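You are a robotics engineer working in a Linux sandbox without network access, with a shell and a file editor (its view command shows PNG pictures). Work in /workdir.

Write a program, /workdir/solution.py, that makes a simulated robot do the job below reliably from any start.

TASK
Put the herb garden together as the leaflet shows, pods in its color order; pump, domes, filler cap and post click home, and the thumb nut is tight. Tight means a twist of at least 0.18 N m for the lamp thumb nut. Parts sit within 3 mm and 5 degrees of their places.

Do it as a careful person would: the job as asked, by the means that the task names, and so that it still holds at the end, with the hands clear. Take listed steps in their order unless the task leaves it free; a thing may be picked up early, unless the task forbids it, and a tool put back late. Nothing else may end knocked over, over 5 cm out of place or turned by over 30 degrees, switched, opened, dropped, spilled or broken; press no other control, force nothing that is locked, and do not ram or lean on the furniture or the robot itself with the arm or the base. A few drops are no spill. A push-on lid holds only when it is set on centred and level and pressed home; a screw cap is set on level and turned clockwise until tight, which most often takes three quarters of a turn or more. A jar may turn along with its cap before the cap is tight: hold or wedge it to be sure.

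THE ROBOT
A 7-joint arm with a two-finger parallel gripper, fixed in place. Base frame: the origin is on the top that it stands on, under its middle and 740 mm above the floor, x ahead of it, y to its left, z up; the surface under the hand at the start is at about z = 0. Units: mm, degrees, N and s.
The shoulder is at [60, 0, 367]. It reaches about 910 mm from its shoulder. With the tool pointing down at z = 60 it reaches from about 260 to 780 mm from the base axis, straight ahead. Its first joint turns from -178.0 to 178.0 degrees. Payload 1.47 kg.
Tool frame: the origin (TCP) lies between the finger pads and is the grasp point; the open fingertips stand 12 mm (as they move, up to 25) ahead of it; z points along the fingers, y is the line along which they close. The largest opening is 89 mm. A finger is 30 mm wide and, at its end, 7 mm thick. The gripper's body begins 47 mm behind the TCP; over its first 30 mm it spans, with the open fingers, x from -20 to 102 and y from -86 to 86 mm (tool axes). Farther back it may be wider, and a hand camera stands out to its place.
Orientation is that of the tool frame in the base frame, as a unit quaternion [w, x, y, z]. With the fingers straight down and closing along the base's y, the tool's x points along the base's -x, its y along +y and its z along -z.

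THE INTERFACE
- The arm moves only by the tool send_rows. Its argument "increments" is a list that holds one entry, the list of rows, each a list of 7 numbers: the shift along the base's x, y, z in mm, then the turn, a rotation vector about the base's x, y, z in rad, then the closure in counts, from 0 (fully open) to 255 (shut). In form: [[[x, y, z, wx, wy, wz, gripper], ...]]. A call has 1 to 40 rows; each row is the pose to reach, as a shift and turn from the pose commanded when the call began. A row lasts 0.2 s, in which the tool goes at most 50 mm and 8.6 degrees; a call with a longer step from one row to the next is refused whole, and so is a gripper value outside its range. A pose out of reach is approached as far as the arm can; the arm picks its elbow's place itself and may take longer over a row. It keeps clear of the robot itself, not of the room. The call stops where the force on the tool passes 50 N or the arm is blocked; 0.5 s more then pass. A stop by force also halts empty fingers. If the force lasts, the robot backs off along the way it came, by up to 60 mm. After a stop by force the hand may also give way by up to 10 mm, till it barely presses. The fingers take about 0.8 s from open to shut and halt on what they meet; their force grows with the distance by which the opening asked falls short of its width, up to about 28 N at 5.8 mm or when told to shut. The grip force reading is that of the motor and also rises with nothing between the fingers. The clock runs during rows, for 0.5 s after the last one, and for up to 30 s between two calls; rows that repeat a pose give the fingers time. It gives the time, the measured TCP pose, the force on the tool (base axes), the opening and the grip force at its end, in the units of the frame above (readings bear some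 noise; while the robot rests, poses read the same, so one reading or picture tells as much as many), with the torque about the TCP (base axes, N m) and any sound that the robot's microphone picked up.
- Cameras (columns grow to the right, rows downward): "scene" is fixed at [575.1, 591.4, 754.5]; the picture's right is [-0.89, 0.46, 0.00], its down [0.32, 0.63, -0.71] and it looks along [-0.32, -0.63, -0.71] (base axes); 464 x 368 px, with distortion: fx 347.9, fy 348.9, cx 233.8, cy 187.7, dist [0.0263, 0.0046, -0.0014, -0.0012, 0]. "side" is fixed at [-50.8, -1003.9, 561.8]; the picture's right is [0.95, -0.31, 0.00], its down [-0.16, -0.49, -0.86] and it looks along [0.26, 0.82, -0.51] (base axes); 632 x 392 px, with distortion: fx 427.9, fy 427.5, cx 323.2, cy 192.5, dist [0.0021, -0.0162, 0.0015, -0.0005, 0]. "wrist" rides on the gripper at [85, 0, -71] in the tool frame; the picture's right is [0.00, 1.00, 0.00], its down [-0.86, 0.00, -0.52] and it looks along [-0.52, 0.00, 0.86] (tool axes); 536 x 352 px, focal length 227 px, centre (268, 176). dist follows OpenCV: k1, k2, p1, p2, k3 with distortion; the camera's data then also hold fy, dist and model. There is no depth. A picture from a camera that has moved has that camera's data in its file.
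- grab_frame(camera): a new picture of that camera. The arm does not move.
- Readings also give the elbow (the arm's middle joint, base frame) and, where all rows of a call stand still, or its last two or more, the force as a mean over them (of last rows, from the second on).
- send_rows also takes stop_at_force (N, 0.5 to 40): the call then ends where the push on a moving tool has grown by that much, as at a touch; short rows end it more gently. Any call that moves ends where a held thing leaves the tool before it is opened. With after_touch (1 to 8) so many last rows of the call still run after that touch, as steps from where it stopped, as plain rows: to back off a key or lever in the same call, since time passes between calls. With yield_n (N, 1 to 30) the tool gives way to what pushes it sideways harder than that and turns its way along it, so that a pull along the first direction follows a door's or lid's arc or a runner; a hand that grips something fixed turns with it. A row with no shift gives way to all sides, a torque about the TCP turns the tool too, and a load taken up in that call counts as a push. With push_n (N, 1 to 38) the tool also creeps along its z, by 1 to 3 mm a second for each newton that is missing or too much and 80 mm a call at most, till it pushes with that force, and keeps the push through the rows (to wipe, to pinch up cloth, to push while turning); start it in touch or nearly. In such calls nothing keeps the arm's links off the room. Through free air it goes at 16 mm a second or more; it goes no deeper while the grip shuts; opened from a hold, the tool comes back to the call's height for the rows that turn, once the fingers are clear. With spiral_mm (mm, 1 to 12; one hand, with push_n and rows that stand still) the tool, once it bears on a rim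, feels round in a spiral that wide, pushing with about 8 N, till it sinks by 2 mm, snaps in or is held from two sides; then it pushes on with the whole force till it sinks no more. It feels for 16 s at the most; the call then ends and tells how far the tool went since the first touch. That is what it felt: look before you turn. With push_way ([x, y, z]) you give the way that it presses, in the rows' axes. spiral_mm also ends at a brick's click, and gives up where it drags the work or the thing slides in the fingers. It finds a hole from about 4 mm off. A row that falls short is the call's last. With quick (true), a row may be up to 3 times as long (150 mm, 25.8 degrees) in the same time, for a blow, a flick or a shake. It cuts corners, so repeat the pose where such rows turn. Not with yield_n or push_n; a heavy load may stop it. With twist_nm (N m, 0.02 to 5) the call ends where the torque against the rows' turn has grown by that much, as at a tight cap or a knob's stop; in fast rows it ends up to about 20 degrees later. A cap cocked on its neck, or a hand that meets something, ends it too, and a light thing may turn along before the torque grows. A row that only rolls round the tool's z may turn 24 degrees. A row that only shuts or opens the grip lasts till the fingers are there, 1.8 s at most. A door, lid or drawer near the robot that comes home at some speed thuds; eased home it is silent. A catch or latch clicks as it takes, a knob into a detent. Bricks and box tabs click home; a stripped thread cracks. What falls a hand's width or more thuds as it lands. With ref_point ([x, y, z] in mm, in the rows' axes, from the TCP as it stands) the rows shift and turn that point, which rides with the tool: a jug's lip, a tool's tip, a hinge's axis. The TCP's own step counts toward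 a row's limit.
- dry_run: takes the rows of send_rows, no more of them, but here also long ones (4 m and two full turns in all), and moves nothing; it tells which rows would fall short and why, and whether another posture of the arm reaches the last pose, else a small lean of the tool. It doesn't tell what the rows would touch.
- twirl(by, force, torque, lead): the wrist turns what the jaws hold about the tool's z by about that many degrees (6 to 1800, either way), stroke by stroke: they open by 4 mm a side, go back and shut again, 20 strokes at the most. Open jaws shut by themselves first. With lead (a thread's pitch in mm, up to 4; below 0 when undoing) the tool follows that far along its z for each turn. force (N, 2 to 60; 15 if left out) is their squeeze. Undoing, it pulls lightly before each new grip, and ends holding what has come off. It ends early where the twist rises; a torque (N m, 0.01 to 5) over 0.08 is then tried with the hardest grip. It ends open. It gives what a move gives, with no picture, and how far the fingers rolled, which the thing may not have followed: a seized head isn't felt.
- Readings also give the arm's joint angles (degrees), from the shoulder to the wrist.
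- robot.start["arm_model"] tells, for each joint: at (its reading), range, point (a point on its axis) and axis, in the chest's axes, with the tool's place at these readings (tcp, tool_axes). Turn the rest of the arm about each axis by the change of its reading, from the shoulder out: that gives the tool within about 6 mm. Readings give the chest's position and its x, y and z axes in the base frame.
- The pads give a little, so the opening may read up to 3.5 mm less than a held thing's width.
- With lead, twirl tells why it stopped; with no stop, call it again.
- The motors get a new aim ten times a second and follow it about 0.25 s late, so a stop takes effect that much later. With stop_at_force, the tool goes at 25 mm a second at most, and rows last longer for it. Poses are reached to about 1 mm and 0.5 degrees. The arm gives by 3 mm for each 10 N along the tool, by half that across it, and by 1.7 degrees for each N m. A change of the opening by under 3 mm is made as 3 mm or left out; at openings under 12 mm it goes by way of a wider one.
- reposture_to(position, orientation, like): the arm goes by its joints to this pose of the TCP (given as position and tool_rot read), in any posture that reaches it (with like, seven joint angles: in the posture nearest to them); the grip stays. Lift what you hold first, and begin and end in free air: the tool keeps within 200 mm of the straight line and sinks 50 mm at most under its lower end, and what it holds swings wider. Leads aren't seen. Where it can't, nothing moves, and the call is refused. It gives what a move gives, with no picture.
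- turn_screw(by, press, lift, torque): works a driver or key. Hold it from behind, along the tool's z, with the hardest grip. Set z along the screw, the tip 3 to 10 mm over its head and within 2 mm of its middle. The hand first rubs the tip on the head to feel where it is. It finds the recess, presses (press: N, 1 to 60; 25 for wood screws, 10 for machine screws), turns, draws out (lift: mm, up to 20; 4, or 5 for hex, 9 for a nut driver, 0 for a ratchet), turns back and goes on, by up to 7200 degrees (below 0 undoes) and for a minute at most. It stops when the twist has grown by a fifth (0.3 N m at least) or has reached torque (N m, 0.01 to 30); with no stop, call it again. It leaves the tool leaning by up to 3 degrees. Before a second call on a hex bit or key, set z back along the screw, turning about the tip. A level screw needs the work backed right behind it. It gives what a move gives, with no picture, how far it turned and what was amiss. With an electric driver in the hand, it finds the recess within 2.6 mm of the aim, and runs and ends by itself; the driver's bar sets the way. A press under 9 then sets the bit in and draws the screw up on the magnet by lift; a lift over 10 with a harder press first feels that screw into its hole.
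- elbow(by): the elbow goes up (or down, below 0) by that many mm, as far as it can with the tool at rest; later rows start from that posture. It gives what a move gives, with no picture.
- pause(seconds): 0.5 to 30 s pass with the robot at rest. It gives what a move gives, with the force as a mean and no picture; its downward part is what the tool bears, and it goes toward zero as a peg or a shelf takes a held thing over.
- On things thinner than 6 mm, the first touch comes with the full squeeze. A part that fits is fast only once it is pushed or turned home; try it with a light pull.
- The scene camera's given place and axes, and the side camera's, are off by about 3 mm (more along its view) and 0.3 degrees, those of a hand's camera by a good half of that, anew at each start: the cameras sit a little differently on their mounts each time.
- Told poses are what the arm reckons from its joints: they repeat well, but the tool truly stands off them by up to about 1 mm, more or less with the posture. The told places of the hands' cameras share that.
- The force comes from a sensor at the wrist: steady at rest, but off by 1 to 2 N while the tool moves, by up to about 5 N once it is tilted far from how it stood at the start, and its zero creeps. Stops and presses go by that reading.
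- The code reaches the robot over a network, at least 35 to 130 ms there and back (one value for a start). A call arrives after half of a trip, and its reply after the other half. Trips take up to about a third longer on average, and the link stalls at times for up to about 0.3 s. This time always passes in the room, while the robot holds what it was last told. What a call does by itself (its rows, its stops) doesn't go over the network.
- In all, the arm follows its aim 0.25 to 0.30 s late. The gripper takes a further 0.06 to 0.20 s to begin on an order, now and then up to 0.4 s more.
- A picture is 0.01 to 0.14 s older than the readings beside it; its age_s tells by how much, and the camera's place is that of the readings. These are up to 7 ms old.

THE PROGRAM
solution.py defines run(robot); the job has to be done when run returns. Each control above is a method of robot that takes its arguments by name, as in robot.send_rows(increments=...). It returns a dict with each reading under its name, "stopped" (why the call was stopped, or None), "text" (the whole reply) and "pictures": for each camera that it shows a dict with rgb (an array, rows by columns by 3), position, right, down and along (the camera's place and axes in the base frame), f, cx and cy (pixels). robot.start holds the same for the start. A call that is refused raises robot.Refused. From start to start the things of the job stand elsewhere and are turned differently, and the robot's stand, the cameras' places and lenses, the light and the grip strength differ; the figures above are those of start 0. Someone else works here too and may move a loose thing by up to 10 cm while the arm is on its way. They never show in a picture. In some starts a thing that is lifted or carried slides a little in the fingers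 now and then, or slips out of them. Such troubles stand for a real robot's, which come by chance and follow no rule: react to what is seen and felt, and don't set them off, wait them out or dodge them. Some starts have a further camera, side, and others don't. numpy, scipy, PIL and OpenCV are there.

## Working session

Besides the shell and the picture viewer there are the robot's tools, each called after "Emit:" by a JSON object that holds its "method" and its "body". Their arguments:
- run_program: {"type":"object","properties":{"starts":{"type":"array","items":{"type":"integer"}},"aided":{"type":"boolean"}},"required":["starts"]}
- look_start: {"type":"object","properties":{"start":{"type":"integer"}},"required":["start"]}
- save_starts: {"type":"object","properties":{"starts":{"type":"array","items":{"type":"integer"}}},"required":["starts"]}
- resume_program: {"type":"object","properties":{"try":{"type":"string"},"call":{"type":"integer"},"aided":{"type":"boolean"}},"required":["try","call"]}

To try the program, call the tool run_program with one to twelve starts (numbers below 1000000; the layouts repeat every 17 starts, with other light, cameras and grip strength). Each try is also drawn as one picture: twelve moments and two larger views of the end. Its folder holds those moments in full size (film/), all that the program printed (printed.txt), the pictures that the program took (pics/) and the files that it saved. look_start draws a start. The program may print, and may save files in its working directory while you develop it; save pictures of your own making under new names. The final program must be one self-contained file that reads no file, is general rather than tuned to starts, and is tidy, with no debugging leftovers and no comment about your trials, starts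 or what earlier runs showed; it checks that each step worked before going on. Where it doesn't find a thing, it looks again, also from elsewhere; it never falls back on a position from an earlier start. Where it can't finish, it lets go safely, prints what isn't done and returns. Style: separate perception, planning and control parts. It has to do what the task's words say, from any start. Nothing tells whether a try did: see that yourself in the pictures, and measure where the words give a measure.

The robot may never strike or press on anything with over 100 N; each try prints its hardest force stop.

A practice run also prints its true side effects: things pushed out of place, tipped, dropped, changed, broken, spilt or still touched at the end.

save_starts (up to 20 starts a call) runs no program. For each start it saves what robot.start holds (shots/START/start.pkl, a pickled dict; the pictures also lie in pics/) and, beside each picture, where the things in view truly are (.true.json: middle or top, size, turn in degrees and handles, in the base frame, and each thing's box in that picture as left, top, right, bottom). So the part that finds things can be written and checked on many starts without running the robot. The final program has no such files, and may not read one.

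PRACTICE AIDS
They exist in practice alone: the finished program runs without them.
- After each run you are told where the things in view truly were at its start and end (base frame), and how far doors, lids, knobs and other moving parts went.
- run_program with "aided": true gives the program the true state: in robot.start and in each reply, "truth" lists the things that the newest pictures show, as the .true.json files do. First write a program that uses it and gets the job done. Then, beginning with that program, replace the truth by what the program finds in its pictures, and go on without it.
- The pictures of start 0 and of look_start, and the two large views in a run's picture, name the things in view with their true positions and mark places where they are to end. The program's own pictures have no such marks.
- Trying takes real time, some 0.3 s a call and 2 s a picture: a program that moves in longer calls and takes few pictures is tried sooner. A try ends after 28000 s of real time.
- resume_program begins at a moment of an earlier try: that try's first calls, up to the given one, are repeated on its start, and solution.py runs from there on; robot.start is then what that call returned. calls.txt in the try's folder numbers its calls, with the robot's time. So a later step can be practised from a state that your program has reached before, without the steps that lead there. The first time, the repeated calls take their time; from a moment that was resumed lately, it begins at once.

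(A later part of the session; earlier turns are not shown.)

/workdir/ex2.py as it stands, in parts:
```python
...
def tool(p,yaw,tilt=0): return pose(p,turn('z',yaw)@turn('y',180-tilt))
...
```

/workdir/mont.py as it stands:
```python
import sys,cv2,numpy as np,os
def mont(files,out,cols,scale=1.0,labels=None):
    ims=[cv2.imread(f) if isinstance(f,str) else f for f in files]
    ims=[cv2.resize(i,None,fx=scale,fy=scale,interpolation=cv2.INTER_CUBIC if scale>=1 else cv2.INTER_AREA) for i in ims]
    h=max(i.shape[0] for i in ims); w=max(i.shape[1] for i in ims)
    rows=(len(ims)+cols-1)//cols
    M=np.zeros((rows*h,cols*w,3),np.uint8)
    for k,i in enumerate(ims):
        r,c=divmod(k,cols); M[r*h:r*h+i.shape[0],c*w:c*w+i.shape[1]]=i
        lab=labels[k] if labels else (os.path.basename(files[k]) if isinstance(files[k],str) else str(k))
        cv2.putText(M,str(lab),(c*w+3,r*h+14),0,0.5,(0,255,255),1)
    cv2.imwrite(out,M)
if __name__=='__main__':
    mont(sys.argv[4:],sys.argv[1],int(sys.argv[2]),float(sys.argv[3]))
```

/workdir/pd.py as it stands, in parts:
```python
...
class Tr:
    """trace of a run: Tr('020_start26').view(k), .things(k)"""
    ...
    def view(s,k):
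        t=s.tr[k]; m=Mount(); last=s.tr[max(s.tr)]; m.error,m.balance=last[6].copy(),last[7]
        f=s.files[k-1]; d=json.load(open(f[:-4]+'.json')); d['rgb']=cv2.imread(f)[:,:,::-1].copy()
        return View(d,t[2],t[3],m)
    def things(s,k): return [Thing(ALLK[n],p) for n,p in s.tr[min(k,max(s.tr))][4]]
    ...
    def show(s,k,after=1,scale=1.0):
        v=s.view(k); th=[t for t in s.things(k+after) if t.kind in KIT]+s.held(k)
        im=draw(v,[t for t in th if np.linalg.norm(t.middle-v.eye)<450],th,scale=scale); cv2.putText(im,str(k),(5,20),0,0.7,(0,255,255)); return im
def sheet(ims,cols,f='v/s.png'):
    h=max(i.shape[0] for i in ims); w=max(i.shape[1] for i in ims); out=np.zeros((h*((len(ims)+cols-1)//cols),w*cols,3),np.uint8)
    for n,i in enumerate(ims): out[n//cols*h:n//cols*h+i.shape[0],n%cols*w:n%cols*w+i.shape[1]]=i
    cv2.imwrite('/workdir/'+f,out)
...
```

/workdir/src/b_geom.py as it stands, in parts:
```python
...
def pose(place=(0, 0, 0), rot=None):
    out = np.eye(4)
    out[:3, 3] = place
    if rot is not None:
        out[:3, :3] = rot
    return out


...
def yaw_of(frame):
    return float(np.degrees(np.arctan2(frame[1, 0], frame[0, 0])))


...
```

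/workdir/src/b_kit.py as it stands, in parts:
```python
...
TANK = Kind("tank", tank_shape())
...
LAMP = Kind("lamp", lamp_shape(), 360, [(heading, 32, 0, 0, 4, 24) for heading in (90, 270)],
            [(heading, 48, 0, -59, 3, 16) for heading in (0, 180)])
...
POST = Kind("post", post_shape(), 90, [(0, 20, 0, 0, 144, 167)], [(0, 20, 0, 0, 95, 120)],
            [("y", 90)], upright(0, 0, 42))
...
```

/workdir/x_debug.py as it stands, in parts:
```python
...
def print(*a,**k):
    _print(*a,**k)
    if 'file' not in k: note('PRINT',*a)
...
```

Emit:
{"method": "run_program", "body": {"starts": [223,224,225,226,227,228,230,234]}}

```text
start 223: the program ran to its end; ended at 1753 s after 960 calls; force stops 0; side effects: none; picture: runs/048_start223/film.png
truly, at the start (base frame, mm): herb garden tank middle [281.0, -306.0, 44.0], turned -82.0 degrees; planting deck middle [311.0, -39.0, 18.0], turned -7.0 degrees; grow basket middle [202.0, -528.0, 29.0], turned -91.0 degrees; basil seed pod middle [180.0, -681.0, 32.0], turned 87.0 degrees; grow basket middle [-2.0, -498.0, 29.0], turned -29.0 degrees; chive seed pod middle [103.0, -359.0, 32.0], turned 18.0 degrees; grow basket middle [113.0, -608.0, 29.0], turned 131.0 degrees; dill seed pod middle [444.0, -657.0, 32.0], turned 105.0 degrees; grow basket middle [215.0, -608.0, 29.0], turned 4.0 degrees; thyme seed pod middle [500.0, -628.0, 32.0], turned -170.0 degrees; water gauge middle [424.0, -583.0, 57.0], turned -97.0 degrees; grow lamp middle [446.0, -310.0, 12.0], turned -90.0 degrees; water pump middle [254.0, -782.0, 20.0], turned 100.0 degrees; grow dome middle [346.0, 228.0, 19.0], turned 1.0 degrees; grow dome middle [222.0, 102.0, 19.0], turned -114.0 degrees; grow dome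 middle [349.0, 119.0, 19.0], turned -117.0 degrees
truly, at the end (base frame, mm): herb garden tank middle [282.0, -304.0, 44.0], turned -82.0 degrees; planting deck middle [266.0, -306.0, 97.0], turned -82.0 degrees; grow basket middle [283.0, -268.0, 79.0], turned -112.0 degrees; basil seed pod middle [272.0, -194.0, 86.0], turned 101.0 degrees; grow basket middle [272.0, -196.0, 79.0], turned -16.0 degrees; chive seed pod middle [283.0, -267.0, 86.0], turned 27.0 degrees; grow basket middle [293.0, -339.0, 79.0], turned 170.0 degrees; dill seed pod middle [293.0, -340.0, 86.0], turned -142.0 degrees; grow basket middle [303.0, -411.0, 79.0], turned -94.0 degrees; thyme seed pod middle [302.0, -410.0, 86.0], turned -178.0 degrees; water gauge middle [216.0, -203.0, 81.0], turned -28.0 degrees; grow lamp middle [313.0, -299.0, 232.0], turned -84.0 degrees; water pump middle [261.0, -307.0, 31.0], turned 97.0 degrees; grow dome middle [283.0, -268.0, 114.0], turned -97.0 degrees; grow dome middle [303.0, -411.0, 114.0], turned 117.0 degrees; grow dome middle [293.0, -339.0, 114.0], turned -169.0 degrees
deck: the fingers met something on their way to the part
deck: the deck does not go into the tank
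deck: the deck does not go into the tank
dome 1: the part has left the fingers
dome 1: the part has left the fingers
The herb garden is put together.

start 224: the program ran to its end; ended at 1365 s after 794 calls; force stops 0; side effects: none; picture: runs/048_start224/film.png
truly, at the start (base frame, mm): herb garden tank middle [332.0, 56.0, 44.0], turned -37.0 degrees; planting deck middle [188.0, 275.0, 18.0], turned 45.0 degrees; grow basket middle [581.0, -233.0, 29.0], turned 34.0 degrees; basil seed pod middle [698.0, -325.0, 32.0], turned -178.0 degrees; grow basket middle [696.0, 4.0, 29.0], turned 169.0 degrees; chive seed pod middle [402.0, -298.0, 32.0], turned 78.0 degrees; grow basket middle [261.0, -330.0, 29.0], turned 53.0 degrees; dill seed pod middle [467.0, -267.0, 32.0], turned 151.0 degrees; grow basket middle [753.0, -158.0, 29.0], turned 14.0 degrees; thyme seed pod middle [801.0, -14.0, 32.0], turned 168.0 degrees; water gauge middle [644.0, -65.0, 57.0], turned -42.0 degrees; grow lamp middle [464.0, 167.0, 12.0], turned -45.0 degrees; water pump middle [552.0, -450.0, 20.0], turned -135.0 degrees; grow dome middle [-20.0, 339.0, 19.0], turned 173.0 degrees; grow dome middle [116.0, 505.0, 19.0], turned 85.0 degrees; grow dome middle [65.0, 378.0, 19.0], turned 180.0 degrees
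truly, at the end (base frame, mm): herb garden tank middle [332.0, 56.0, 44.0], turned -37.0 degrees; planting deck middle [322.0, 42.0, 97.0], turned -37.0 degrees; grow basket middle [307.0, 82.0, 79.0], turned 162.0 degrees; basil seed pod middle [251.0, 124.0, 86.0], turned 31.0 degrees; grow basket middle [365.0, 39.0, 79.0], turned 27.0 degrees; chive seed pod middle [309.0, 82.0, 86.0], turned 90.0 degrees; grow basket middle [250.0, 125.0, 79.0], turned 154.0 degrees; dill seed pod middle [364.0, 38.0, 86.0], turned 39.0 degrees; grow basket middle [423.0, -5.0, 79.0], turned 172.0 degrees; thyme seed pod middle [424.0, -4.0, 86.0], turned 56.0 degrees; water gauge middle [215.0, 79.0, 81.0], turned 38.0 degrees; grow lamp middle [351.0, 81.0, 232.0], turned -38.0 degrees; water pump middle [319.0, 39.0, 31.0], turned -37.0 degrees; grow dome middle [307.0, 82.0, 114.0], turned 106.0 degrees; grow dome middle [365.0, 39.0, 114.0], turned -102.0 degrees; grow dome middle [250.0, 125.0, 114.0], turned 128.0 degrees
The herb garden is put together.

start 225: the program ran to its end; ended at 1276 s after 710 calls; force stops 0; side effects: none; picture: runs/048_start225/film.png
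truly, at the start (base frame, mm): herb garden tank middle [281.0, -114.0, 44.0], turned -88.0 degrees; planting deck middle [294.0, 159.0, 18.0], turned 3.0 degrees; grow basket middle [214.0, -333.0, 29.0], turned 58.0 degrees; basil seed pod middle [449.0, -270.0, 32.0], turned 34.0 degrees; grow basket middle [28.0, -324.0, 29.0], turned 169.0 degrees; chive seed pod middle [177.0, -511.0, 32.0], turned 105.0 degrees; grow basket middle [224.0, -437.0, 29.0], turned -83.0 degrees; dill seed pod middle [98.0, -556.0, 32.0], turned -90.0 degrees; grow basket middle [352.0, -660.0, 29.0], turned 106.0 degrees; thyme seed pod middle [90.0, -168.0, 32.0], turned 133.0 degrees; water gauge middle [406.0, -418.0, 57.0], turned -94.0 degrees; grow lamp middle [443.0, -98.0, 12.0], turned -90.0 degrees; water pump middle [495.0, -582.0, 20.0], turned 138.0 degrees; grow dome middle [559.0, 229.0, 19.0], turned -129.0 degrees; grow dome middle [354.0, 302.0, 19.0], turned 93.0 degrees; filler cap middle [110.0, -245.0, 12.0], turned 165.0 degrees
truly, at the end (base frame, mm): herb garden tank middle [281.0, -113.0, 44.0], turned -88.0 degrees; planting deck middle [265.0, -114.0, 97.0], turned -88.0 degrees; grow basket middle [287.0, -77.0, 79.0], turned 104.0 degrees; basil seed pod middle [284.0, -5.0, 86.0], turned -21.0 degrees; grow basket middle [289.0, -149.0, 79.0], turned -159.0 degrees; chive seed pod middle [287.0, -78.0, 86.0], turned -179.0 degrees; grow basket middle [285.0, -5.0, 79.0], turned -13.0 degrees; dill seed pod middle [288.0, -149.0, 86.0], turned 152.0 degrees; grow basket middle [291.0, -222.0, 79.0], turned -12.0 degrees; thyme seed pod middle [291.0, -223.0, 86.0], turned 180.0 degrees; water gauge middle [227.0, -8.0, 81.0], turned -34.0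 degrees; grow lamp middle [312.0, -112.0, 232.0], turned -89.0 degrees; water pump middle [260.0, -114.0, 31.0], turned 92.0 degrees; grow dome middle [289.0, -149.0, 114.0], turned 166.0 degrees; grow dome middle [287.0, -77.0, 114.0], turned -113.0 degrees; grow dome middle [291.0, -222.0, 114.0], turned 128.0 degrees
The herb garden is put together.

start 226: the program ran to its end; ended at 1194 s after 676 calls; force stops 0; side effects: none; picture: runs/048_start226/film.png
truly, at the start (base frame, mm): herb garden tank middle [390.0, -10.0, 44.0], turned -53.0 degrees; planting deck middle [247.0, 198.0, 18.0], turned 45.0 degrees; grow basket middle [577.0, -480.0, 29.0], turned -89.0 degrees; basil seed pod middle [688.0, -387.0, 32.0], turned -153.0 degrees; grow basket middle [544.0, -322.0, 29.0], turned 144.0 degrees; chive seed pod middle [848.0, -75.0, 32.0], turned 7.0 degrees; grow basket middle [481.0, -377.0, 29.0], turned 79.0 degrees; dill seed pod middle [579.0, -238.0, 32.0], turned 128.0 degrees; grow basket middle [825.0, -186.0, 29.0], turned 96.0 degrees; thyme seed pod middle [387.0, -247.0, 32.0], turned 11.0 degrees; water gauge middle [727.0, -146.0, 57.0], turned -59.0 degrees; grow lamp middle [536.0, 89.0, 12.0], turned -45.0 degrees; water pump middle [284.0, -172.0, 20.0], turned 100.0 degrees; grow dome middle [80.0, 248.0, 19.0], turned -67.0 degrees; grow dome middle [86.0, 367.0, 19.0], turned 81.0 degrees; grow dome middle [169.0, 306.0, 19.0], turned -56.0 degrees
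truly, at the end (base frame, mm): herb garden tank middle [390.0, -10.0, 44.0], turned -53.0 degrees; planting deck middle [377.0, -19.0, 97.0], turned -53.0 degrees; grow basket middle [417.0, -34.0, 79.0], turned -51.0 degrees; basil seed pod middle [329.0, 80.0, 86.0], turned 3.0 degrees; grow basket middle [373.0, 24.0, 79.0], turned 16.0 degrees; chive seed pod middle [373.0, 24.0, 86.0], turned -167.0 degrees; grow basket middle [330.0, 81.0, 79.0], turned -94.0 degrees; dill seed pod middle [418.0, -33.0, 86.0], turned 150.0 degrees; grow basket middle [460.0, -90.0, 79.0], turned 175.0 degrees; thyme seed pod middle [459.0, -89.0, 86.0], turned 16.0 degrees; water gauge middle [285.0, 46.0, 81.0], turned 67.0 degrees; grow lamp middle [415.0, 10.0, 232.0], turned -53.0 degrees; water pump middle [373.0, -22.0, 31.0], turned -53.0 degrees; grow dome middle [460.0, -90.0, 114.0], turned -179.0 degrees; grow dome middle [373.0, 24.0, 114.0], turned -33.0 degrees; grow dome middle [417.0, -34.0, 114.0], turned 161.0 degrees
thumb nut: the jaws shut to 0 mm instead of 30 mm
The herb garden is put together.

start 227: the program ran to its end; ended at 1223 s after 670 calls; force stops 0; side effects: none; picture: runs/048_start227/film.png
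truly, at the start (base frame, mm): herb garden tank middle [263.0, -174.0, 44.0], turned -92.0 degrees; planting deck middle [316.0, 77.0, 18.0], turned 2.0 degrees; grow basket middle [99.0, -266.0, 29.0], turned -121.0 degrees; basil seed pod middle [238.0, -588.0, 32.0], turned -40.0 degrees; grow basket middle [176.0, -498.0, 29.0], turned -116.0 degrees; chive seed pod middle [87.0, -353.0, 32.0], turned 95.0 degrees; grow basket middle [5.0, -627.0, 29.0], turned -113.0 degrees; dill seed pod middle [121.0, -585.0, 32.0], turned -60.0 degrees; grow basket middle [425.0, -586.0, 29.0], turned 104.0 degrees; thyme seed pod middle [237.0, -688.0, 32.0], turned 86.0 degrees; water gauge middle [410.0, -476.0, 57.0], turned -99.0 degrees; grow lamp middle [433.0, -182.0, 12.0], turned -88.0 degrees; water pump middle [174.0, -407.0, 20.0], turned 171.0 degrees; grow dome middle [174.0, 204.0, 19.0], turned -78.0 degrees; grow dome middle [349.0, 248.0, 19.0], turned 77.0 degrees; grow dome middle [527.0, 105.0, 19.0], turned 46.0 degrees
truly, at the end (base frame, mm): herb garden tank middle [262.0, -174.0, 44.0], turned -92.0 degrees; planting deck middle [246.0, -172.0, 97.0], turned -92.0 degrees; grow basket middle [268.0, -138.0, 79.0], turned -58.0 degrees; basil seed pod middle [272.0, -66.0, 86.0], turned -11.0 degrees; grow basket middle [271.0, -66.0, 79.0], turned -37.0 degrees; chive seed pod middle [269.0, -138.0, 86.0], turned 156.0 degrees; grow basket middle [268.0, -210.0, 79.0], turned 74.0 degrees; dill seed pod middle [269.0, -210.0, 86.0], turned -73.0 degrees; grow basket middle [265.0, -282.0, 79.0], turned 102.0 degrees; thyme seed pod middle [266.0, -283.0, 86.0], turned -36.0 degrees; water gauge middle [213.0, -63.0, 81.0], turned -26.0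 degrees; grow lamp middle [294.0, -174.0, 232.0], turned -93.0 degrees; water pump middle [241.0, -173.0, 31.0], turned -92.0 degrees; grow dome middle [265.0, -282.0, 114.0], turned -155.0 degrees; grow dome middle [271.0, -66.0, 114.0], turned 30.0 degrees; grow dome middle [268.0, -138.0, 114.0], turned -167.0 degrees
The herb garden is put together.

start 228: the program ran to its end; ended at 1331 s after 685 calls; force stops 0; side effects: none; picture: runs/048_start228/film.png
truly, at the start (base frame, mm): herb garden tank middle [287.0, -93.0, 44.0], turned -88.0 degrees; planting deck middle [240.0, 169.0, 18.0], turned -3.0 degrees; grow basket middle [247.0, -313.0, 29.0], turned -91.0 degrees; basil seed pod middle [144.0, -401.0, 32.0], turned 59.0 degrees; grow basket middle [208.0, -634.0, 29.0], turned 100.0 degrees; chive seed pod middle [481.0, -461.0, 32.0], turned -76.0 degrees; grow basket middle [117.0, -187.0, 29.0], turned -46.0 degrees; dill seed pod middle [381.0, -624.0, 32.0], turned 76.0 degrees; grow basket middle [412.0, -517.0, 29.0], turned -113.0 degrees; thyme seed pod middle [127.0, -282.0, 32.0], turned -117.0 degrees; water gauge middle [423.0, -380.0, 57.0], turned -79.0 degrees; grow lamp middle [446.0, -121.0, 12.0], turned -92.0 degrees; water pump middle [50.0, -409.0, 20.0], turned -119.0 degrees; grow dome middle [158.0, 322.0, 19.0], turned 104.0 degrees; grow dome middle [237.0, 354.0, 19.0], turned 74.0 degrees; grow dome middle [514.0, 243.0, 19.0], turned -127.0 degrees
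truly, at the end (base frame, mm): herb garden tank middle [287.0, -93.0, 44.0], turned -88.0 degrees; planting deck middle [270.0, -93.0, 97.0], turned -88.0 degrees; grow basket middle [288.0, 16.0, 79.0], turned -29.0 degrees; basil seed pod middle [289.0, 15.0, 86.0], turned -162.0 degrees; grow basket middle [294.0, -129.0, 79.0], turned -32.0 degrees; chive seed pod middle [292.0, -57.0, 86.0], turned -69.0 degrees; grow basket middle [297.0, -201.0, 79.0], turned 32.0 degrees; dill seed pod middle [295.0, -129.0, 86.0], turned -11.0 degrees; grow basket middle [290.0, -56.0, 79.0], turned -97.0 degrees; thyme seed pod middle [297.0, -201.0, 86.0], turned 5.0 degrees; water gauge middle [231.0, 13.0, 81.0], turned -18.0 degrees; grow lamp middle [318.0, -91.0, 232.0], turned -89.0 degrees; water pump middle [266.0, -94.0, 31.0], turned -88.0 degrees; grow dome middle [294.0, -129.0, 114.0], turned -13.0 degrees; grow dome middle [288.0, 16.0, 114.0], turned 17.0 degrees; grow dome middle [297.0, -201.0, 114.0], turned 175.0 degrees
green pod: the part has left the fingers
The herb garden is put together.

start 230: the program ran to its end; ended at 2919 s after 1582 calls; force stops 0; side effects: hg knob on the floor; picture: runs/048_start230/film.png
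truly, at the start (base frame, mm): herb garden tank middle [48.0, -289.0, 44.0], turned 4.0 degrees; planting deck middle [302.0, -2.0, 18.0], turned -5.0 degrees; grow basket middle [5.0, -504.0, 29.0], turned -121.0 degrees; basil seed pod middle [170.0, -444.0, 32.0], turned -77.0 degrees; grow basket middle [126.0, -785.0, 29.0], turned 33.0 degrees; chive seed pod middle [396.0, -613.0, 32.0], turned 77.0 degrees; grow basket middle [318.0, -284.0, 29.0], turned -124.0 degrees; dill seed pod middle [276.0, -379.0, 32.0], turned 143.0 degrees; grow basket middle [148.0, -510.0, 29.0], turned -84.0 degrees; thyme seed pod middle [459.0, -621.0, 32.0], turned -5.0 degrees; water gauge middle [428.0, -517.0, 57.0], turned -96.0 degrees; grow lamp middle [442.0, -269.0, 12.0], turned -92.0 degrees; water pump middle [18.0, -620.0, 20.0], turned -67.0 degrees; grow dome middle [471.0, 167.0, 19.0], turned 56.0 degrees; grow dome middle [311.0, -179.0, 19.0], turned -29.0 degrees; grow dome middle [385.0, 121.0, 19.0], turned 93.0 degrees
truly, at the end (base frame, mm): herb garden tank middle [46.0, -283.0, 44.0], turned 2.0 degrees; planting deck middle [46.0, -299.0, 97.0], turned 2.0 degrees; grow basket middle [9.0, -279.0, 79.0], turned -58.0 degrees; basil seed pod middle [-63.0, -281.0, 86.0], turned -179.0 degrees; grow basket middle [154.0, -272.0, 79.0], turned 140.0 degrees; chive seed pod middle [9.0, -279.0, 86.0], turned 93.0 degrees; grow basket middle [-63.0, -282.0, 79.0], turned -121.0 degrees; dill seed pod middle [81.0, -276.0, 86.0], turned -35.0 degrees; grow basket middle [81.0, -276.0, 79.0], turned -97.0 degrees; thyme seed pod middle [154.0, -271.0, 86.0], turned 87.0 degrees; water gauge middle [-61.0, -339.0, 81.0], turned -77.0 degrees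; grow lamp middle [45.0, -252.0, 231.0], turned 3.0 degrees; water pump middle [47.0, -304.0, 31.0], turned 2.0 degrees; grow dome middle [-63.0, -282.0, 114.0], turned -92.0 degrees; grow dome middle [154.0, -272.0, 114.0], turned -12.0 degrees; grow dome middle [81.0, -276.0, 114.0], turned 49.0 degrees
thumb nut: the arm fell short of its way (the arm was blocked (arm near the robot's body); the commanded pose is now the measured one)
thumb nut: the part is not in its seat
thumb nut: no part for it can be found and reached
thumb nut: no part for it can be found and reached
thumb nut: no part for it can be found and reached
thumb nut: no part for it can be found and reached
thumb nut: no part for it can be found and reached
thumb nut: no part for it can be found and reached
thumb nut: no part for it can be found and reached
thumb nut: no part for it can be found and reached
thumb nut: no part for it can be found and reached
thumb nut: no part for it can be found and reached
Not done: thumb nut.

start 234: the program ran to its end; ended at 1372 s after 758 calls; force stops 0; side effects: none; picture: runs/048_start234/film.png
truly, at the start (base frame, mm): herb garden tank middle [135.0, -247.0, 44.0], turned -170.0 degrees; planting deck middle [327.0, 87.0, 18.0], turned -1.0 degrees; grow basket middle [195.0, -501.0, 29.0], turned 179.0 degrees; basil seed pod middle [43.0, -398.0, 32.0], turned -16.0 degrees; grow basket middle [561.0, -459.0, 29.0], turned 172.0 degrees; chive seed pod middle [280.0, -711.0, 32.0], turned -174.0 degrees; grow basket middle [163.0, -588.0, 29.0], turned -120.0 degrees; dill seed pod middle [490.0, -538.0, 32.0], turned -12.0 degrees; grow basket middle [248.0, -651.0, 29.0], turned -84.0 degrees; thyme seed pod middle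 [53.0, -702.0, 32.0], turned -180.0 degrees; water gauge middle [413.0, -509.0, 57.0], turned -83.0 degrees; grow lamp middle [399.0, -239.0, 12.0], turned -92.0 degrees; water pump middle [177.0, -413.0, 20.0], turned 65.0 degrees; grow dome middle [391.0, -57.0, 19.0], turned -103.0 degrees; grow dome middle [236.0, 287.0, 19.0], turned 34.0 degrees; grow dome middle [340.0, 228.0, 19.0], turned 159.0 degrees
truly, at the end (base frame, mm): herb garden tank middle [134.0, -246.0, 44.0], turned -169.0 degrees; planting deck middle [131.0, -231.0, 97.0], turned -169.0 degrees; grow basket middle [243.0, -233.0, 79.0], turned 55.0 degrees; basil seed pod middle [243.0, -234.0, 86.0], turned 132.0 degrees; grow basket middle [29.0, -274.0, 79.0], turned -119.0 degrees; chive seed pod middle [172.0, -246.0, 86.0], turned 77.0 degrees; grow basket middle [172.0, -247.0, 79.0], turned -139.0 degrees; dill seed pod middle [100.0, -259.0, 86.0], turned -83.0 degrees; grow basket middle [99.0, -260.0, 79.0], turned 145.0 degrees; thyme seed pod middle [29.0, -274.0, 86.0], turned -65.0 degrees; water gauge middle [231.0, -178.0, 81.0], turned -61.0 degrees; grow lamp middle [140.0, -278.0, 232.0], turned -170.0 degrees; water pump middle [131.0, -226.0, 31.0], turned 11.0 degrees; grow dome middle [29.0, -274.0, 114.0], turned 168.0 degrees; grow dome middle [99.0, -260.0, 114.0], turned 27.0 degrees; grow dome middle [172.0, -247.0, 114.0], turned 1.0 degrees
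The herb garden is put together.
```

```bash
cd /workdir; awk '/plan post/{f=1} f' runs/048_start230/log.txt | cut -c1-240 | head -75
```

```text
[ 823 1207] plan post ('0.6 tilt 0 at', [435.0, -452.0], '', 'lean 0')
[ 829 1212]   sight pic 95 post m0.19 s0.48 n75 d [ 0.3 -0.7] -0.4
[ 834 1216]   feel True off [-0.3  0.5 -0.5] z210.5 F[ 1. -0.  0.] w36.4 
[ 837 1218]   grasp z211.4 F[ 0. -0.  0.] w19.9 
[ 845 1230]   slide [-2.1  0.7 -0. ] [ 0.2  0.7 -0.1] s0.58 n113
[ 845 1230]   garden pic 98 True s0.56 n972 tank [-0.2  0.9] 0.1 base [-0.2  0.9]
[ 851 1236]   feel True off [-0.5 -1.  -0. ] z259.4 F[ 0.  0. -0.] w19.9 
[ 860 1263]   feel False off [-0.3 -0.   4.8] z222.5 F[-0. -1.  1.] w19.9 : the force on the
[ 870 1297]    reply snap None w 19.9 
[ 871 1300]   bear 22.0 k11.5 moved [ 1.  -0.7 -1.3] [[0,0,1],[0,0,3],[0,0,3],[0,0,5],[0,0,7],[0,0,7],[0,1,9],[0,0,9],[0,1,10],[0,2,13],[0,1,13],[4,0,13],[1,-1,1]]
[ 874 1304] plan lamp ('0.6 tilt 0 at', [443.0, -268.0], '', 'lean 0')
[ 882 1311]   sight pic 99 lamp m0.90 s0.72 n44 d [-0.1  0.3] 0.0
[ 887 1315]   feel True off [ 0.4 -0.2 -0.9] z27.7 F[ 0. -0.  1.] w47.9 
[ 891 1319]   grasp z28.4 F[ 0. -0.  0.] w31.8 
[ 893 1323]    refused it found no way there; nothing moved [-13.  27. -20. 122.  16.  34. 138.] [-87. -54.   3. 161.   2.  73.   0.]
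[ 907 1344]   slide [0.4 0.5 0.5] [0. 0. 0.] s0.63 n47
[ 907 1344]   garden pic 102 True s0.45 n335 tank [-0.3 -0.8] 0.0 base [-0.3 -0.8]
[ 913 1353]   feel True off [-0.4 -0.7  0.1] z286.3 F[ 0. -0. -1.] w31.8 
[ 920 1366]   feel False off [ 0.9  0.5 25.1] z269.3 F[ 0.  0. -1.] w31.8 : the force on the
[ 930 1409]    reply None stopped in row 8: it sank and bears again, or is held from two sides; the commanded pose is now the measured one w 31.8 
[ 930 1409]   push 9 {'spiral_mm': 5} moved [  1.1   6.1 -20.9] z248.4 F[ 2. -0. -2.] w31.8 : it sank and bear
[ 933 1414]   garden pic 103 True s0.27 n135 tank [-2.1  3.6] 0.0 base [-2.1  3.6]
[ 933 1414]   sight pic 103 lamp m0.98 s0.62 n39 d [3.1 2.8] -1.0
[ 933 1414] plan thumb nut ('0.6 tilt 0 at', [227.0, -672.0], '', 'lean 0')
[ 936 1416]    reply None the arm was blocked (arm near the robot's body); the commanded pose is now the measured one w 46.9 [-91. -55.  -3. 160.  -2.  75.  -5.]
[ 936 1416] PRINT thumb nut: the arm fell short of its way (the arm was blocked (arm near the robot's body); the commanded pose is now the measured one)
[ 936 1417] plan thumb nut ('0.6 tilt 0 at', [227.0, -672.0], '', 'lean 0')
[ 936 1417]    refused it found no way there; nothing moved [-91. -55.  -3. 160.  -2.  75.  -5.] [-77.  63.   2.  59.  -2.  58. -60.]
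[ 950 1427]   sight pic 104 thumb nut m0.59 s0.62 n88 d [ 0.4 -0.1] 0.0
[ 955 1430]   feel True off [ 0.1 -0.1 -0.8] z27.9 F[ 0. -0.  0.] w46.9 
[ 958 1433]   grasp z28.8 F[ 0. -0.  0.] w29.7 
[ 965 1444]   slide [-0.2  0.6  0.5] [-0.1  0.3  0. ] s0.62 n99
[ 965 1445]   garden pic 107 True s0.33 n339 tank [ 0.3 -0. ] -0.1 base [ 0.4 -0.1]
[ 971 1451]   feel True off [-0.2 -0.2  0.8] z287.9 F[ 0. -0. -0.] w29.7 
[ 976 1462]   feel False off [ 0.1 -1.1 14.6] z283.2 F[0. 0. 1.] w29.7 : the force on the
[ 978 1468]   push 4 {} moved [-0.5  0.1  0. ] z283.2 F[ 0. -0.  4.] w29.7 
[1004 1509]    reply thud, thud, thud the grip shut on nothing w 0.0 
[1004 1509]   twirl z283.8 F[ 0. -0.  0.] w0.0  nothing [-114.  -55.   17.  164.   14.   70.   81.] 181.0 [0.04, 0.07, 0.0]
[1017 1519]   feel True off [ 0.4 -0.  -0.6] z284.0 F[ 0. -0. -0.] w0.0 
[1018 1520] PRINT thumb nut: the part is not in its seat
[1018 1520]  look_for thumb nut [  39.5 -220.7  254.3]
[1034 1535]   garden pic 110 True s0.50 n927 tank [1.5 3.1] -1.8 base [1.5 3.1]
[1034 1541]    cand pic 110 3 views thumb nut m0.28 s0.30 [  46. -246.  179.] lean 169
[1034 1541]    cand pic 110 3 views thumb nut m0.09 s0.20 [  73. -239.  155.] lean 66
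[1034 1541]    cand pic 110 3 views thumb nut m0.17 s0.12 [  67. -266.  104.] lean 179
[1044 1549]    refused it found no way there; nothing moved [-122.  -34.   -0.  150.   21.   79.   51.] [-78. -61.  16. 165. -11.  70. -96.]
[1055 1562]    cand pic 113 6 views thumb nut m0.03 s0.30 [  12. -267.   98.] lean 179
[1055 1562]    cand pic 113 6 views thumb nut m-0.06 s0.31 [  79. -265.   94.] lean 100
[1071 1575]   swing off [-7. -0.  6.  0.  1. -0. -1.]
[1071 1583]    cand pic 119 9 views thumb nut m0.29 s0.20 [ 119. -271.  136.] lean 83
[1071 1583]    cand pic 119 9 views thumb nut m0.08 s0.37 [  87. -287.   98.] lean 179
[1071 1583]    cand pic 119 9 views thumb nut m0.25 s0.12 [ 118. -280.  144.] lean 106
[1095 1611]    cand pic 124 14 views thumb nut m0.32 s0.29 [ 113. -278.  143.] lean 86
[1095 1611]    cand pic 124 14 views thumb nut m0.35 s0.25 [ -27. -277.  108.] lean 71
[1095 1611]    cand pic 124 14 views thumb nut m0.32 s0.27 [ 542. -285.   32.] lean 115
[1108 1623]    refused it found no way there; nothing moved [-78. -25.  -2. 146.   0.  68.  10.] [ -76.  -48.   -1.  165.   -4.   53. -165.]
[1116 1628]   swing off [-11.  -0.  11.  -0.  11.   0.  -8.]
[1122 1639]    cand pic 127 17 views thumb nut m0.08 s0.27 [ 145. -279.   98.] lean 0
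[1122 1639]    cand pic 127 17 views thumb nut m-0.01 s0.20 [ 139. -258.  128.] lean 96
[1137 1659]    cand pic 130 17 views thumb nut m0.08 s0.31 [   2. -267.   98.] lean 179
[1137 1659]    cand pic 130 17 views thumb nut m-0.02 s0.38 [ -52. -278.   92.] lean 114
[1157 1679]    cand pic 133 17 views thumb nut m0.44 s0.24 [ 547. -278.   32.] lean 108
[1157 1679]    cand pic 133 17 views thumb nut m0.21 s0.25 [ 582. -279.  126.] lean 161
[1173 1703]    cand pic 139 18 views thumb nut m0.49 s0.33 [ 544. -284.   32.] lean 102
[1173 1703]    cand pic 139 18 views thumb nut m0.48 s0.25 [552. -37.  17.] lean 104
[1173 1703]    cand pic 139 18 views thumb nut m0.34 s0.26 [  45. -276.  141.] lean 88
[1185 1711]   swing off [-6.  0.  6. -0.  0.  0. -0.]
[1199 1728]    cand pic 142 21 views thumb nut m0.49 s0.12 [ 547. -284.   37.] lean 147
[1199 1728]    cand pic 142 21 views thumb nut m0.23 s0.00 [ 572. -296.   15.] lean 90
[1207 1734]   swing off [ 14.   1. -14.  -0.  -1.   0.   1.]
[1215 1745]    cand pic 145 21 views thumb nut m0.63 s0.09 [554. -40.  15.] lean 90
[1215 1745]    cand pic 145 21 views thumb nut m0.51 s0.09 [554. -43.  11.] lean 179
[1230 1758]    refused it found no way there; nothing moved [-94. -28.   2. 142.   0.  76.  -3.] [ -86.  -50.   -2.  159.   -8.   63. -144.]
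[1235 1762]    refused it found no way there; nothing moved [ -90.  -51.    1.  160.   -5.   62. -147.] [ -87.  -48.   -2.  165.   -8.   55. -144.]
[1237 1765]    refused it found no way there; nothing moved [ -89.  -48.    0.  165.   -6.   55. -146.] [ -86.  -50.   -2.  159.   -8.   63. -144.]
```

```bash
cd /workdir && awk '/survey/{f=1} /plan basket 1/{f=0} f' runs/048_start223/log.txt | cut -c1-170
```

```text
[  33  172] survey 13 pics lack [] ['green pod', 'purple pod', 'yellow pod', 'red pod'] mount [1.1, -0.2, 2.47, -0.18, -0.12, -0.0]
[  33  195] plan pump ('2.0 tilt 32 at', [253.0, -776.0], 'stage lean 0', 'lean 0')
[  69  215]   sight pic 14 pump m0.57 s0.60 n48 d [ 1.3 -4.2] 0.8
[  70  215]   sight pic 15 pump m0.47 s0.59 n48 d [-0.1 -0.1] 0.2
[  75  218]   feel True off [-0.1  0.1  0.2] z36.9 F[ 0. -0.  0.] w51.9 
[  78  220]   grasp z37.0 F[-0.  0. -0.] w36.0 
[  89  231]   slide [ 0.9  1.2 -0.1] [ 0.1 -1.1  0.1] s0.71 n60
[  94  236]   feel True off [-0.7 -0.  -0.2] z57.1 F[ 0.  0. -0.] w36.0 
[  98  239]   feel False off [-0.2 -0.1  9.8] z39.1 F[0. 0. 0.] w36.0 : the force on the
[ 101  241] plan pump ('0.4 tilt 0 at', [105.0, -450.0], '', 'lean 0')
[ 108  246]   sight pic 19 pump m0.61 s0.50 n62 d [-1.6 -0.8] -0.1
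[ 113  249]   feel True off [ 0.4 -0.3  0.2] z39.5 F[ 0.  0. -0.] w68.0 
[ 116  251]   grasp z39.5 F[ 0.  0. -0.] w51.9 
[ 124  259]   swing off [ 6. -0. -6.  0. -0. -0.  0.]
[ 125  261]   slide [-0.7  0.6 -0.3] [0.  0.6 0. ] s0.65 n72
[ 125  261]   garden pic 22 True s0.61 n237 tank [ 0.9 -0.6] -0.0 base [ 0.9 -0.6]
[ 132  266]   feel True off [-0.7  0.2 -0.1] z61.7 F[ 0.  0. -1.] w51.9 
[ 137  271]   feel False off [-0.7 -0.2  4.5] z52.3 F[-1. -0. -0.] w51.9 : the force on the
[ 140  274]    reply snap None w 51.9 
[ 141  275]   bear 22.0 k4.3 moved [-0.2  0.2 -1.5] [[-2,1,3],[-2,2,8],[-2,2,11],[-3,4,15],[-2,0,0]]
[ 145  278]   garden pic 23 True s0.50 n195 tank [0.3 0.2] 0.1 base [0.3 0.2]
[ 145  279] plan deck ('1.1 tilt 0 at', [310.0, -37.0], '', 'lean 0')
[ 151  284]   sight pic 24 deck m0.61 s0.65 n136 d [-0.3 -1. ] -0.1
[ 161  290]   feel False off [ 0.8 -0.5  7.6] z51.0 F[ 0. -0.  1.] w28.0 : the force on the
[ 161  290] PRINT deck: the fingers met something on their way to the part
[ 165  293]  look_for deck [309.3 -38.4  17.5]
[ 180  303]   garden pic 27 True s0.57 n245 tank [-2.2  1. ] -0.1 base [-2.2  1. ]
[ 180  313]    cand pic 27 3 views deck m0.72 s0.68 [272. -64.  18.] lean 0
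[ 180  313]    cand pic 27 3 views deck m0.72 s0.68 [272. -64.  18.] lean 0
[ 180  313]    cand pic 27 3 views deck m0.72 s0.18 [269. -63.  33.] lean 0
[ 193  331]    cand pic 30 6 views deck m0.73 s0.49 [272. -64.  18.] lean 0
[ 193  331]    cand pic 30 6 views deck m0.65 s0.31 [342. -75.  18.] lean 0
[ 193  331]  looked; lack []
[ 193  335] plan deck ('1.4 tilt 0 at', [272.0, -64.0], 'stage lean 0', 'lean 0')
[ 210  346]   sight pic 31 deck m0.45 s0.39 n218 d [ 1.  -1.5] 0.1
[ 221  353]   feel True off [0.1 0.8 0.2] z37.0 F[ 0. -0. -0.] w76.0 
[ 224  355]   grasp z36.1 F[ 0.  1. -0.] w60.1 
[ 233  366]   slide [-0.1 -0.2 -0.1] [-0.2 -0.1 -0. ] s0.72 n252
[ 239  373]   feel True off [-0.6 -0.5 -0.8] z55.3 F[ 0.  0. -2.] w60.1 
[ 244  377]   feel False off [-0.3 -0.   7.2] z35.3 F[ 0.  0. -2.] w60.1 : the force on the
[ 246  380] plan deck ('0.2 tilt 0 at', [480.0, 30.0], '', 'lean 0')
[ 250  383]   sight pic 35 deck m0.57 s0.54 n137 d [ 0.1 -0.3] -0.1
[ 255  385]   feel True off [ 0.5  0.4 -0.6] z40.3 F[ 0.  0. -0.] w28.4 
[ 258  388]   grasp z41.0 F[0. 0. 0.] w12.0 
[ 266  399]   swing off [-11.  -0.  11.  -0.  -0.   0.   0.]
[ 267  402]   slide [-0.8  0.1  0.1] [0.1 0.1 0. ] s0.68 n182
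[ 267  402]   garden pic 38 True s0.88 n42 tank [1.5 0.2] 0.3 base [1.5 0.2]
[ 272  407]   feel True off [ 0.2 -0.6 -0.2] z133.1 F[ 0. -0. -2.] w12.0 
[ 278  415]   feel False off [-0.5 -1.5  7.5] z124.8 F[ 0. -3. -2.] w12.0 : the force on the
[ 280  418]   feel True off [-0.5 -0.3  0.5] z133.8 F[ 0.  0. -2.] w12.0 
[ 284  423]   feel False off [-0.2  0.1 13.3] z130.6 F[-1.  0.  0.] w12.0 : the force on the
[ 286  426]   feel True off [ 0.1 -0.7  0.2] z133.5 F[ 0. -0. -1.] w12.0 
[ 292  434]   feel False off [-0.2 -0.8  7.2] z124.5 F[-3.  1.  0.] w12.0 : the force on the
[ 293  436]   feel True off [-0.3 -0.5  0.1] z133.4 F[ 0.  0. -2.] w12.0 
[ 298  442]   feel False off [ 0.4  0.6 11.6] z128.9 F[ 0.  0. -1.] w12.0 : the force on the
[ 300  444]   feel True off [-0.5 -0.7  0.2] z133.5 F[-2. -0. -1.] w12.0 
[ 304  451]   feel False off [ 0.6  0.8 14.4] z131.7 F[ 0. -1. -0.] w12.0 : the force on the
[ 306  453] PRINT deck: the deck does not go into the tank
[ 312  461]   slide [-0.1 -0.1 -2.1] [ 1.3 -0.6 -0. ] s0.24 n184
[ 312  461]   garden pic 40 True s0.88 n42 tank [0.2 0. ] 0.1 base [0.2 0. ]
[ 316  466]   feel True off [-0.1 -1.4  1.2] z137.3 F[-0. -2. -0.] w12.0 
[ 322  474]   feel False off [-0.1 -1.7  9.5] z129.6 F[ 0. -0. -2.] w12.0 : the force on the
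[ 324  477]   feel True off [-0.2 -0.1  1. ] z137.1 F[-1. -1.  2.] w12.0 
[ 328  482]   feel False off [-0.3 -0.  14.7] z134.8 F[-0. -0. -2.] w12.0 : the force on the
[ 331  487]   feel True off [-0.7  0.2 -0.4] z135.7 F[-1.  0. -1.] w12.0 
[ 335  492]   feel False off [-0.5  0.5 13.7] z133.8 F[-3.  0. -0.] w12.0 : the force on the
[ 337  495]   feel True off [ 0.9 -0.8  0.6] z136.7 F[ 1. -2. -1.] w12.0 
[ 344  506]   feel False off [ 1.5 -1.1  9.4] z129.5 F[ 1. -1. -1.] w12.0 : the force on the
[ 348  511]   feel True off [-0.  -0.5  0.5] z136.6 F[ 0. -3. -1.] w12.0 
[ 350  514]   feel False off [ 0.6 -0.3 16.1] z136.2 F[ 0. -3. -1.] w12.0 : the force on the
[ 351  516] PRINT deck: the deck does not go into the tank
[ 361  528]   slide [ 0.1  0.8 -7. ] [ 1.7  1.7 -0.1] s0.08 n181
[ 367  535]   feel True off [ 0.1 -0.1 -0. ] z69.2 F[ 0. -0. -2.] w12.0 
[ 371  540]   feel False off [ 0.  -0.   8.7] z49.9 F[-1. -0. -0.] w12.0 : the force on the
[ 384  551]   garden pic 44 True s0.71 n357 tank [-0.9  0.2] -0.4 base [-0.9  0.2]
[ 384  551]  look_for deck [480.   30.   17.5]
[ 397  569]    cand pic 47 3 views deck m0.85 s0.67 [479.  32.  17.] lean 0
[ 397  569]    cand pic 47 3 views deck m0.85 s0.67 [479.  32.  17.] lean 0
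[ 397  569]    cand pic 47 3 views deck m0.76 s0.26 [479.  32.  18.] lean 0
[ 417  591]    cand pic 50 6 views deck m0.90 s0.67 [478.  31.  18.] lean 0
[ 417  591]    cand pic 50 6 views deck m0.90 s0.66 [479.  32.  17.] lean 0
[ 417  591]  looked; lack []
[ 417  593] plan deck ('1.3 tilt 22 at', [478.0, 31.0], '', 'lean 0')
[ 429  601]   sight pic 51 deck m0.47 s0.72 n138 d [ 0.7 -0.9] -0.2
[ 434  604]   feel True off [ 0.3 -0.7 -0.3] z44.1 F[ 0. -0. -0.] w28.4 
[ 437  606]   grasp z45.1 F[ 0. -0. -0.] w12.0 
[ 444  614]   swing off [ 8. -0. -9. -0.  0.  0. -0.]
[ 447  618]   slide [-1.1  0.1  0.2] [ 0.2  0.2 -0.1] s0.65 n205
[ 447  618]   garden pic 54 True s0.79 n20 tank [0.8 0.3] 0.3 base [0.8 0.3]
[ 452  622]   feel True off [-0.1  0.5 -0. ] z137.3 F[-0. -0. -2.] w12.0 
[ 456  628]   feel False off [-0.5 -0.7  3.5] z124.8 F[-2. -0. -1.] w12.0 : the force on the
[ 460  630]   garden pic 55 True s0.58 n176 tank [-0.6 -0.3] -0.6 base [-0.6 -0.3]
[ 460  630]   sight pic 55 deck m0.61 s0.60 n144 d [0.1 0. ] 0.0
```

```bash
cd /workdir && cat > t112.py <<'E'
exec(open('pd.py').read())
T=Tr('048_start230')
sheet([T.show(k) for k in (98,101,102,103,106,107,108,109,110)],3)
for k in (98,99,102,103,104,107,108,111):
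    print(k,[(t.kind.name,np.round(t.pose[:3,3],1),round(yaw_of(t.pose),1)) for t in T.things(k+1) if t.kind in (TANK,POST,LAMP)],np.round(T.view(k).tool[:3,3]),round(yaw_of(T.view(k).tool)))
E
OMP_NUM_THREADS=1 timeout 300 python3 t112.py; grep -n "twirl" runs/048_start230/calls.txt | cut -c1-600
```

```text
98 [('lamp', array([ 476.9, -269.6,   -0. ]), -92.1), ('tank', array([  47.7, -304.2,    0. ]), 4.4), ('post', array([  41.6, -223.4,   51.3]), 4.4)] [  42. -224.  306.] -176
99 [('tank', array([  47.7, -304.2,    0. ]), 4.4), ('post', array([  41.6, -223.4,   51.3]), 4.4)] [ 477. -269.   94.] 178
102 [('tank', array([  47.5, -305. ,    0. ]), 4.4), ('post', array([  41.2, -224.2,   51.3]), 4.4), ('lamp', array([  41.2, -224.2,  219.3]), 4.4)] [  87. -219.  339.] -85
103 [('tank', array([  45.4, -301.4,    0. ]), 4.4), ('post', array([  39.2, -220.6,   51.3]), 4.4), ('lamp', array([  39.2, -220.6,  219.3]), 4.4)] [  43. -217.  320.] -87
104 [('tank', array([  45.4, -301.4,    0. ]), 4.4), ('post', array([  39.2, -220.6,   51.3]), 4.4), ('lamp', array([  39.2, -220.6,  219.3]), 4.4)] [ 226. -672.   95.] -15
107 [('tank', array([  45.7, -301.4,    0. ]), 4.4), ('post', array([  39.5, -220.6,   51.3]), 4.4), ('lamp', array([  39.5, -220.7,  219.3]), 4.4)] [  39. -220.  335.] -130
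108 [('tank', array([  45.7, -301.4,    0. ]), 4.4), ('post', array([  39.5, -220.6,   51.3]), 4.4), ('lamp', array([  39.5, -220.7,  219.3]), 4.4)] [  37. -222.  293.] 30
111 [('tank', array([  46.7, -298.3,    0. ]), 2.5), ('post', array([  43.1, -217.4,   51.3]), 2.5), ('lamp', array([  43.1, -217.4,  219.3]), 2.5)] [   1. -246.  316.] 180
636:636 1003.7 s twirl
```

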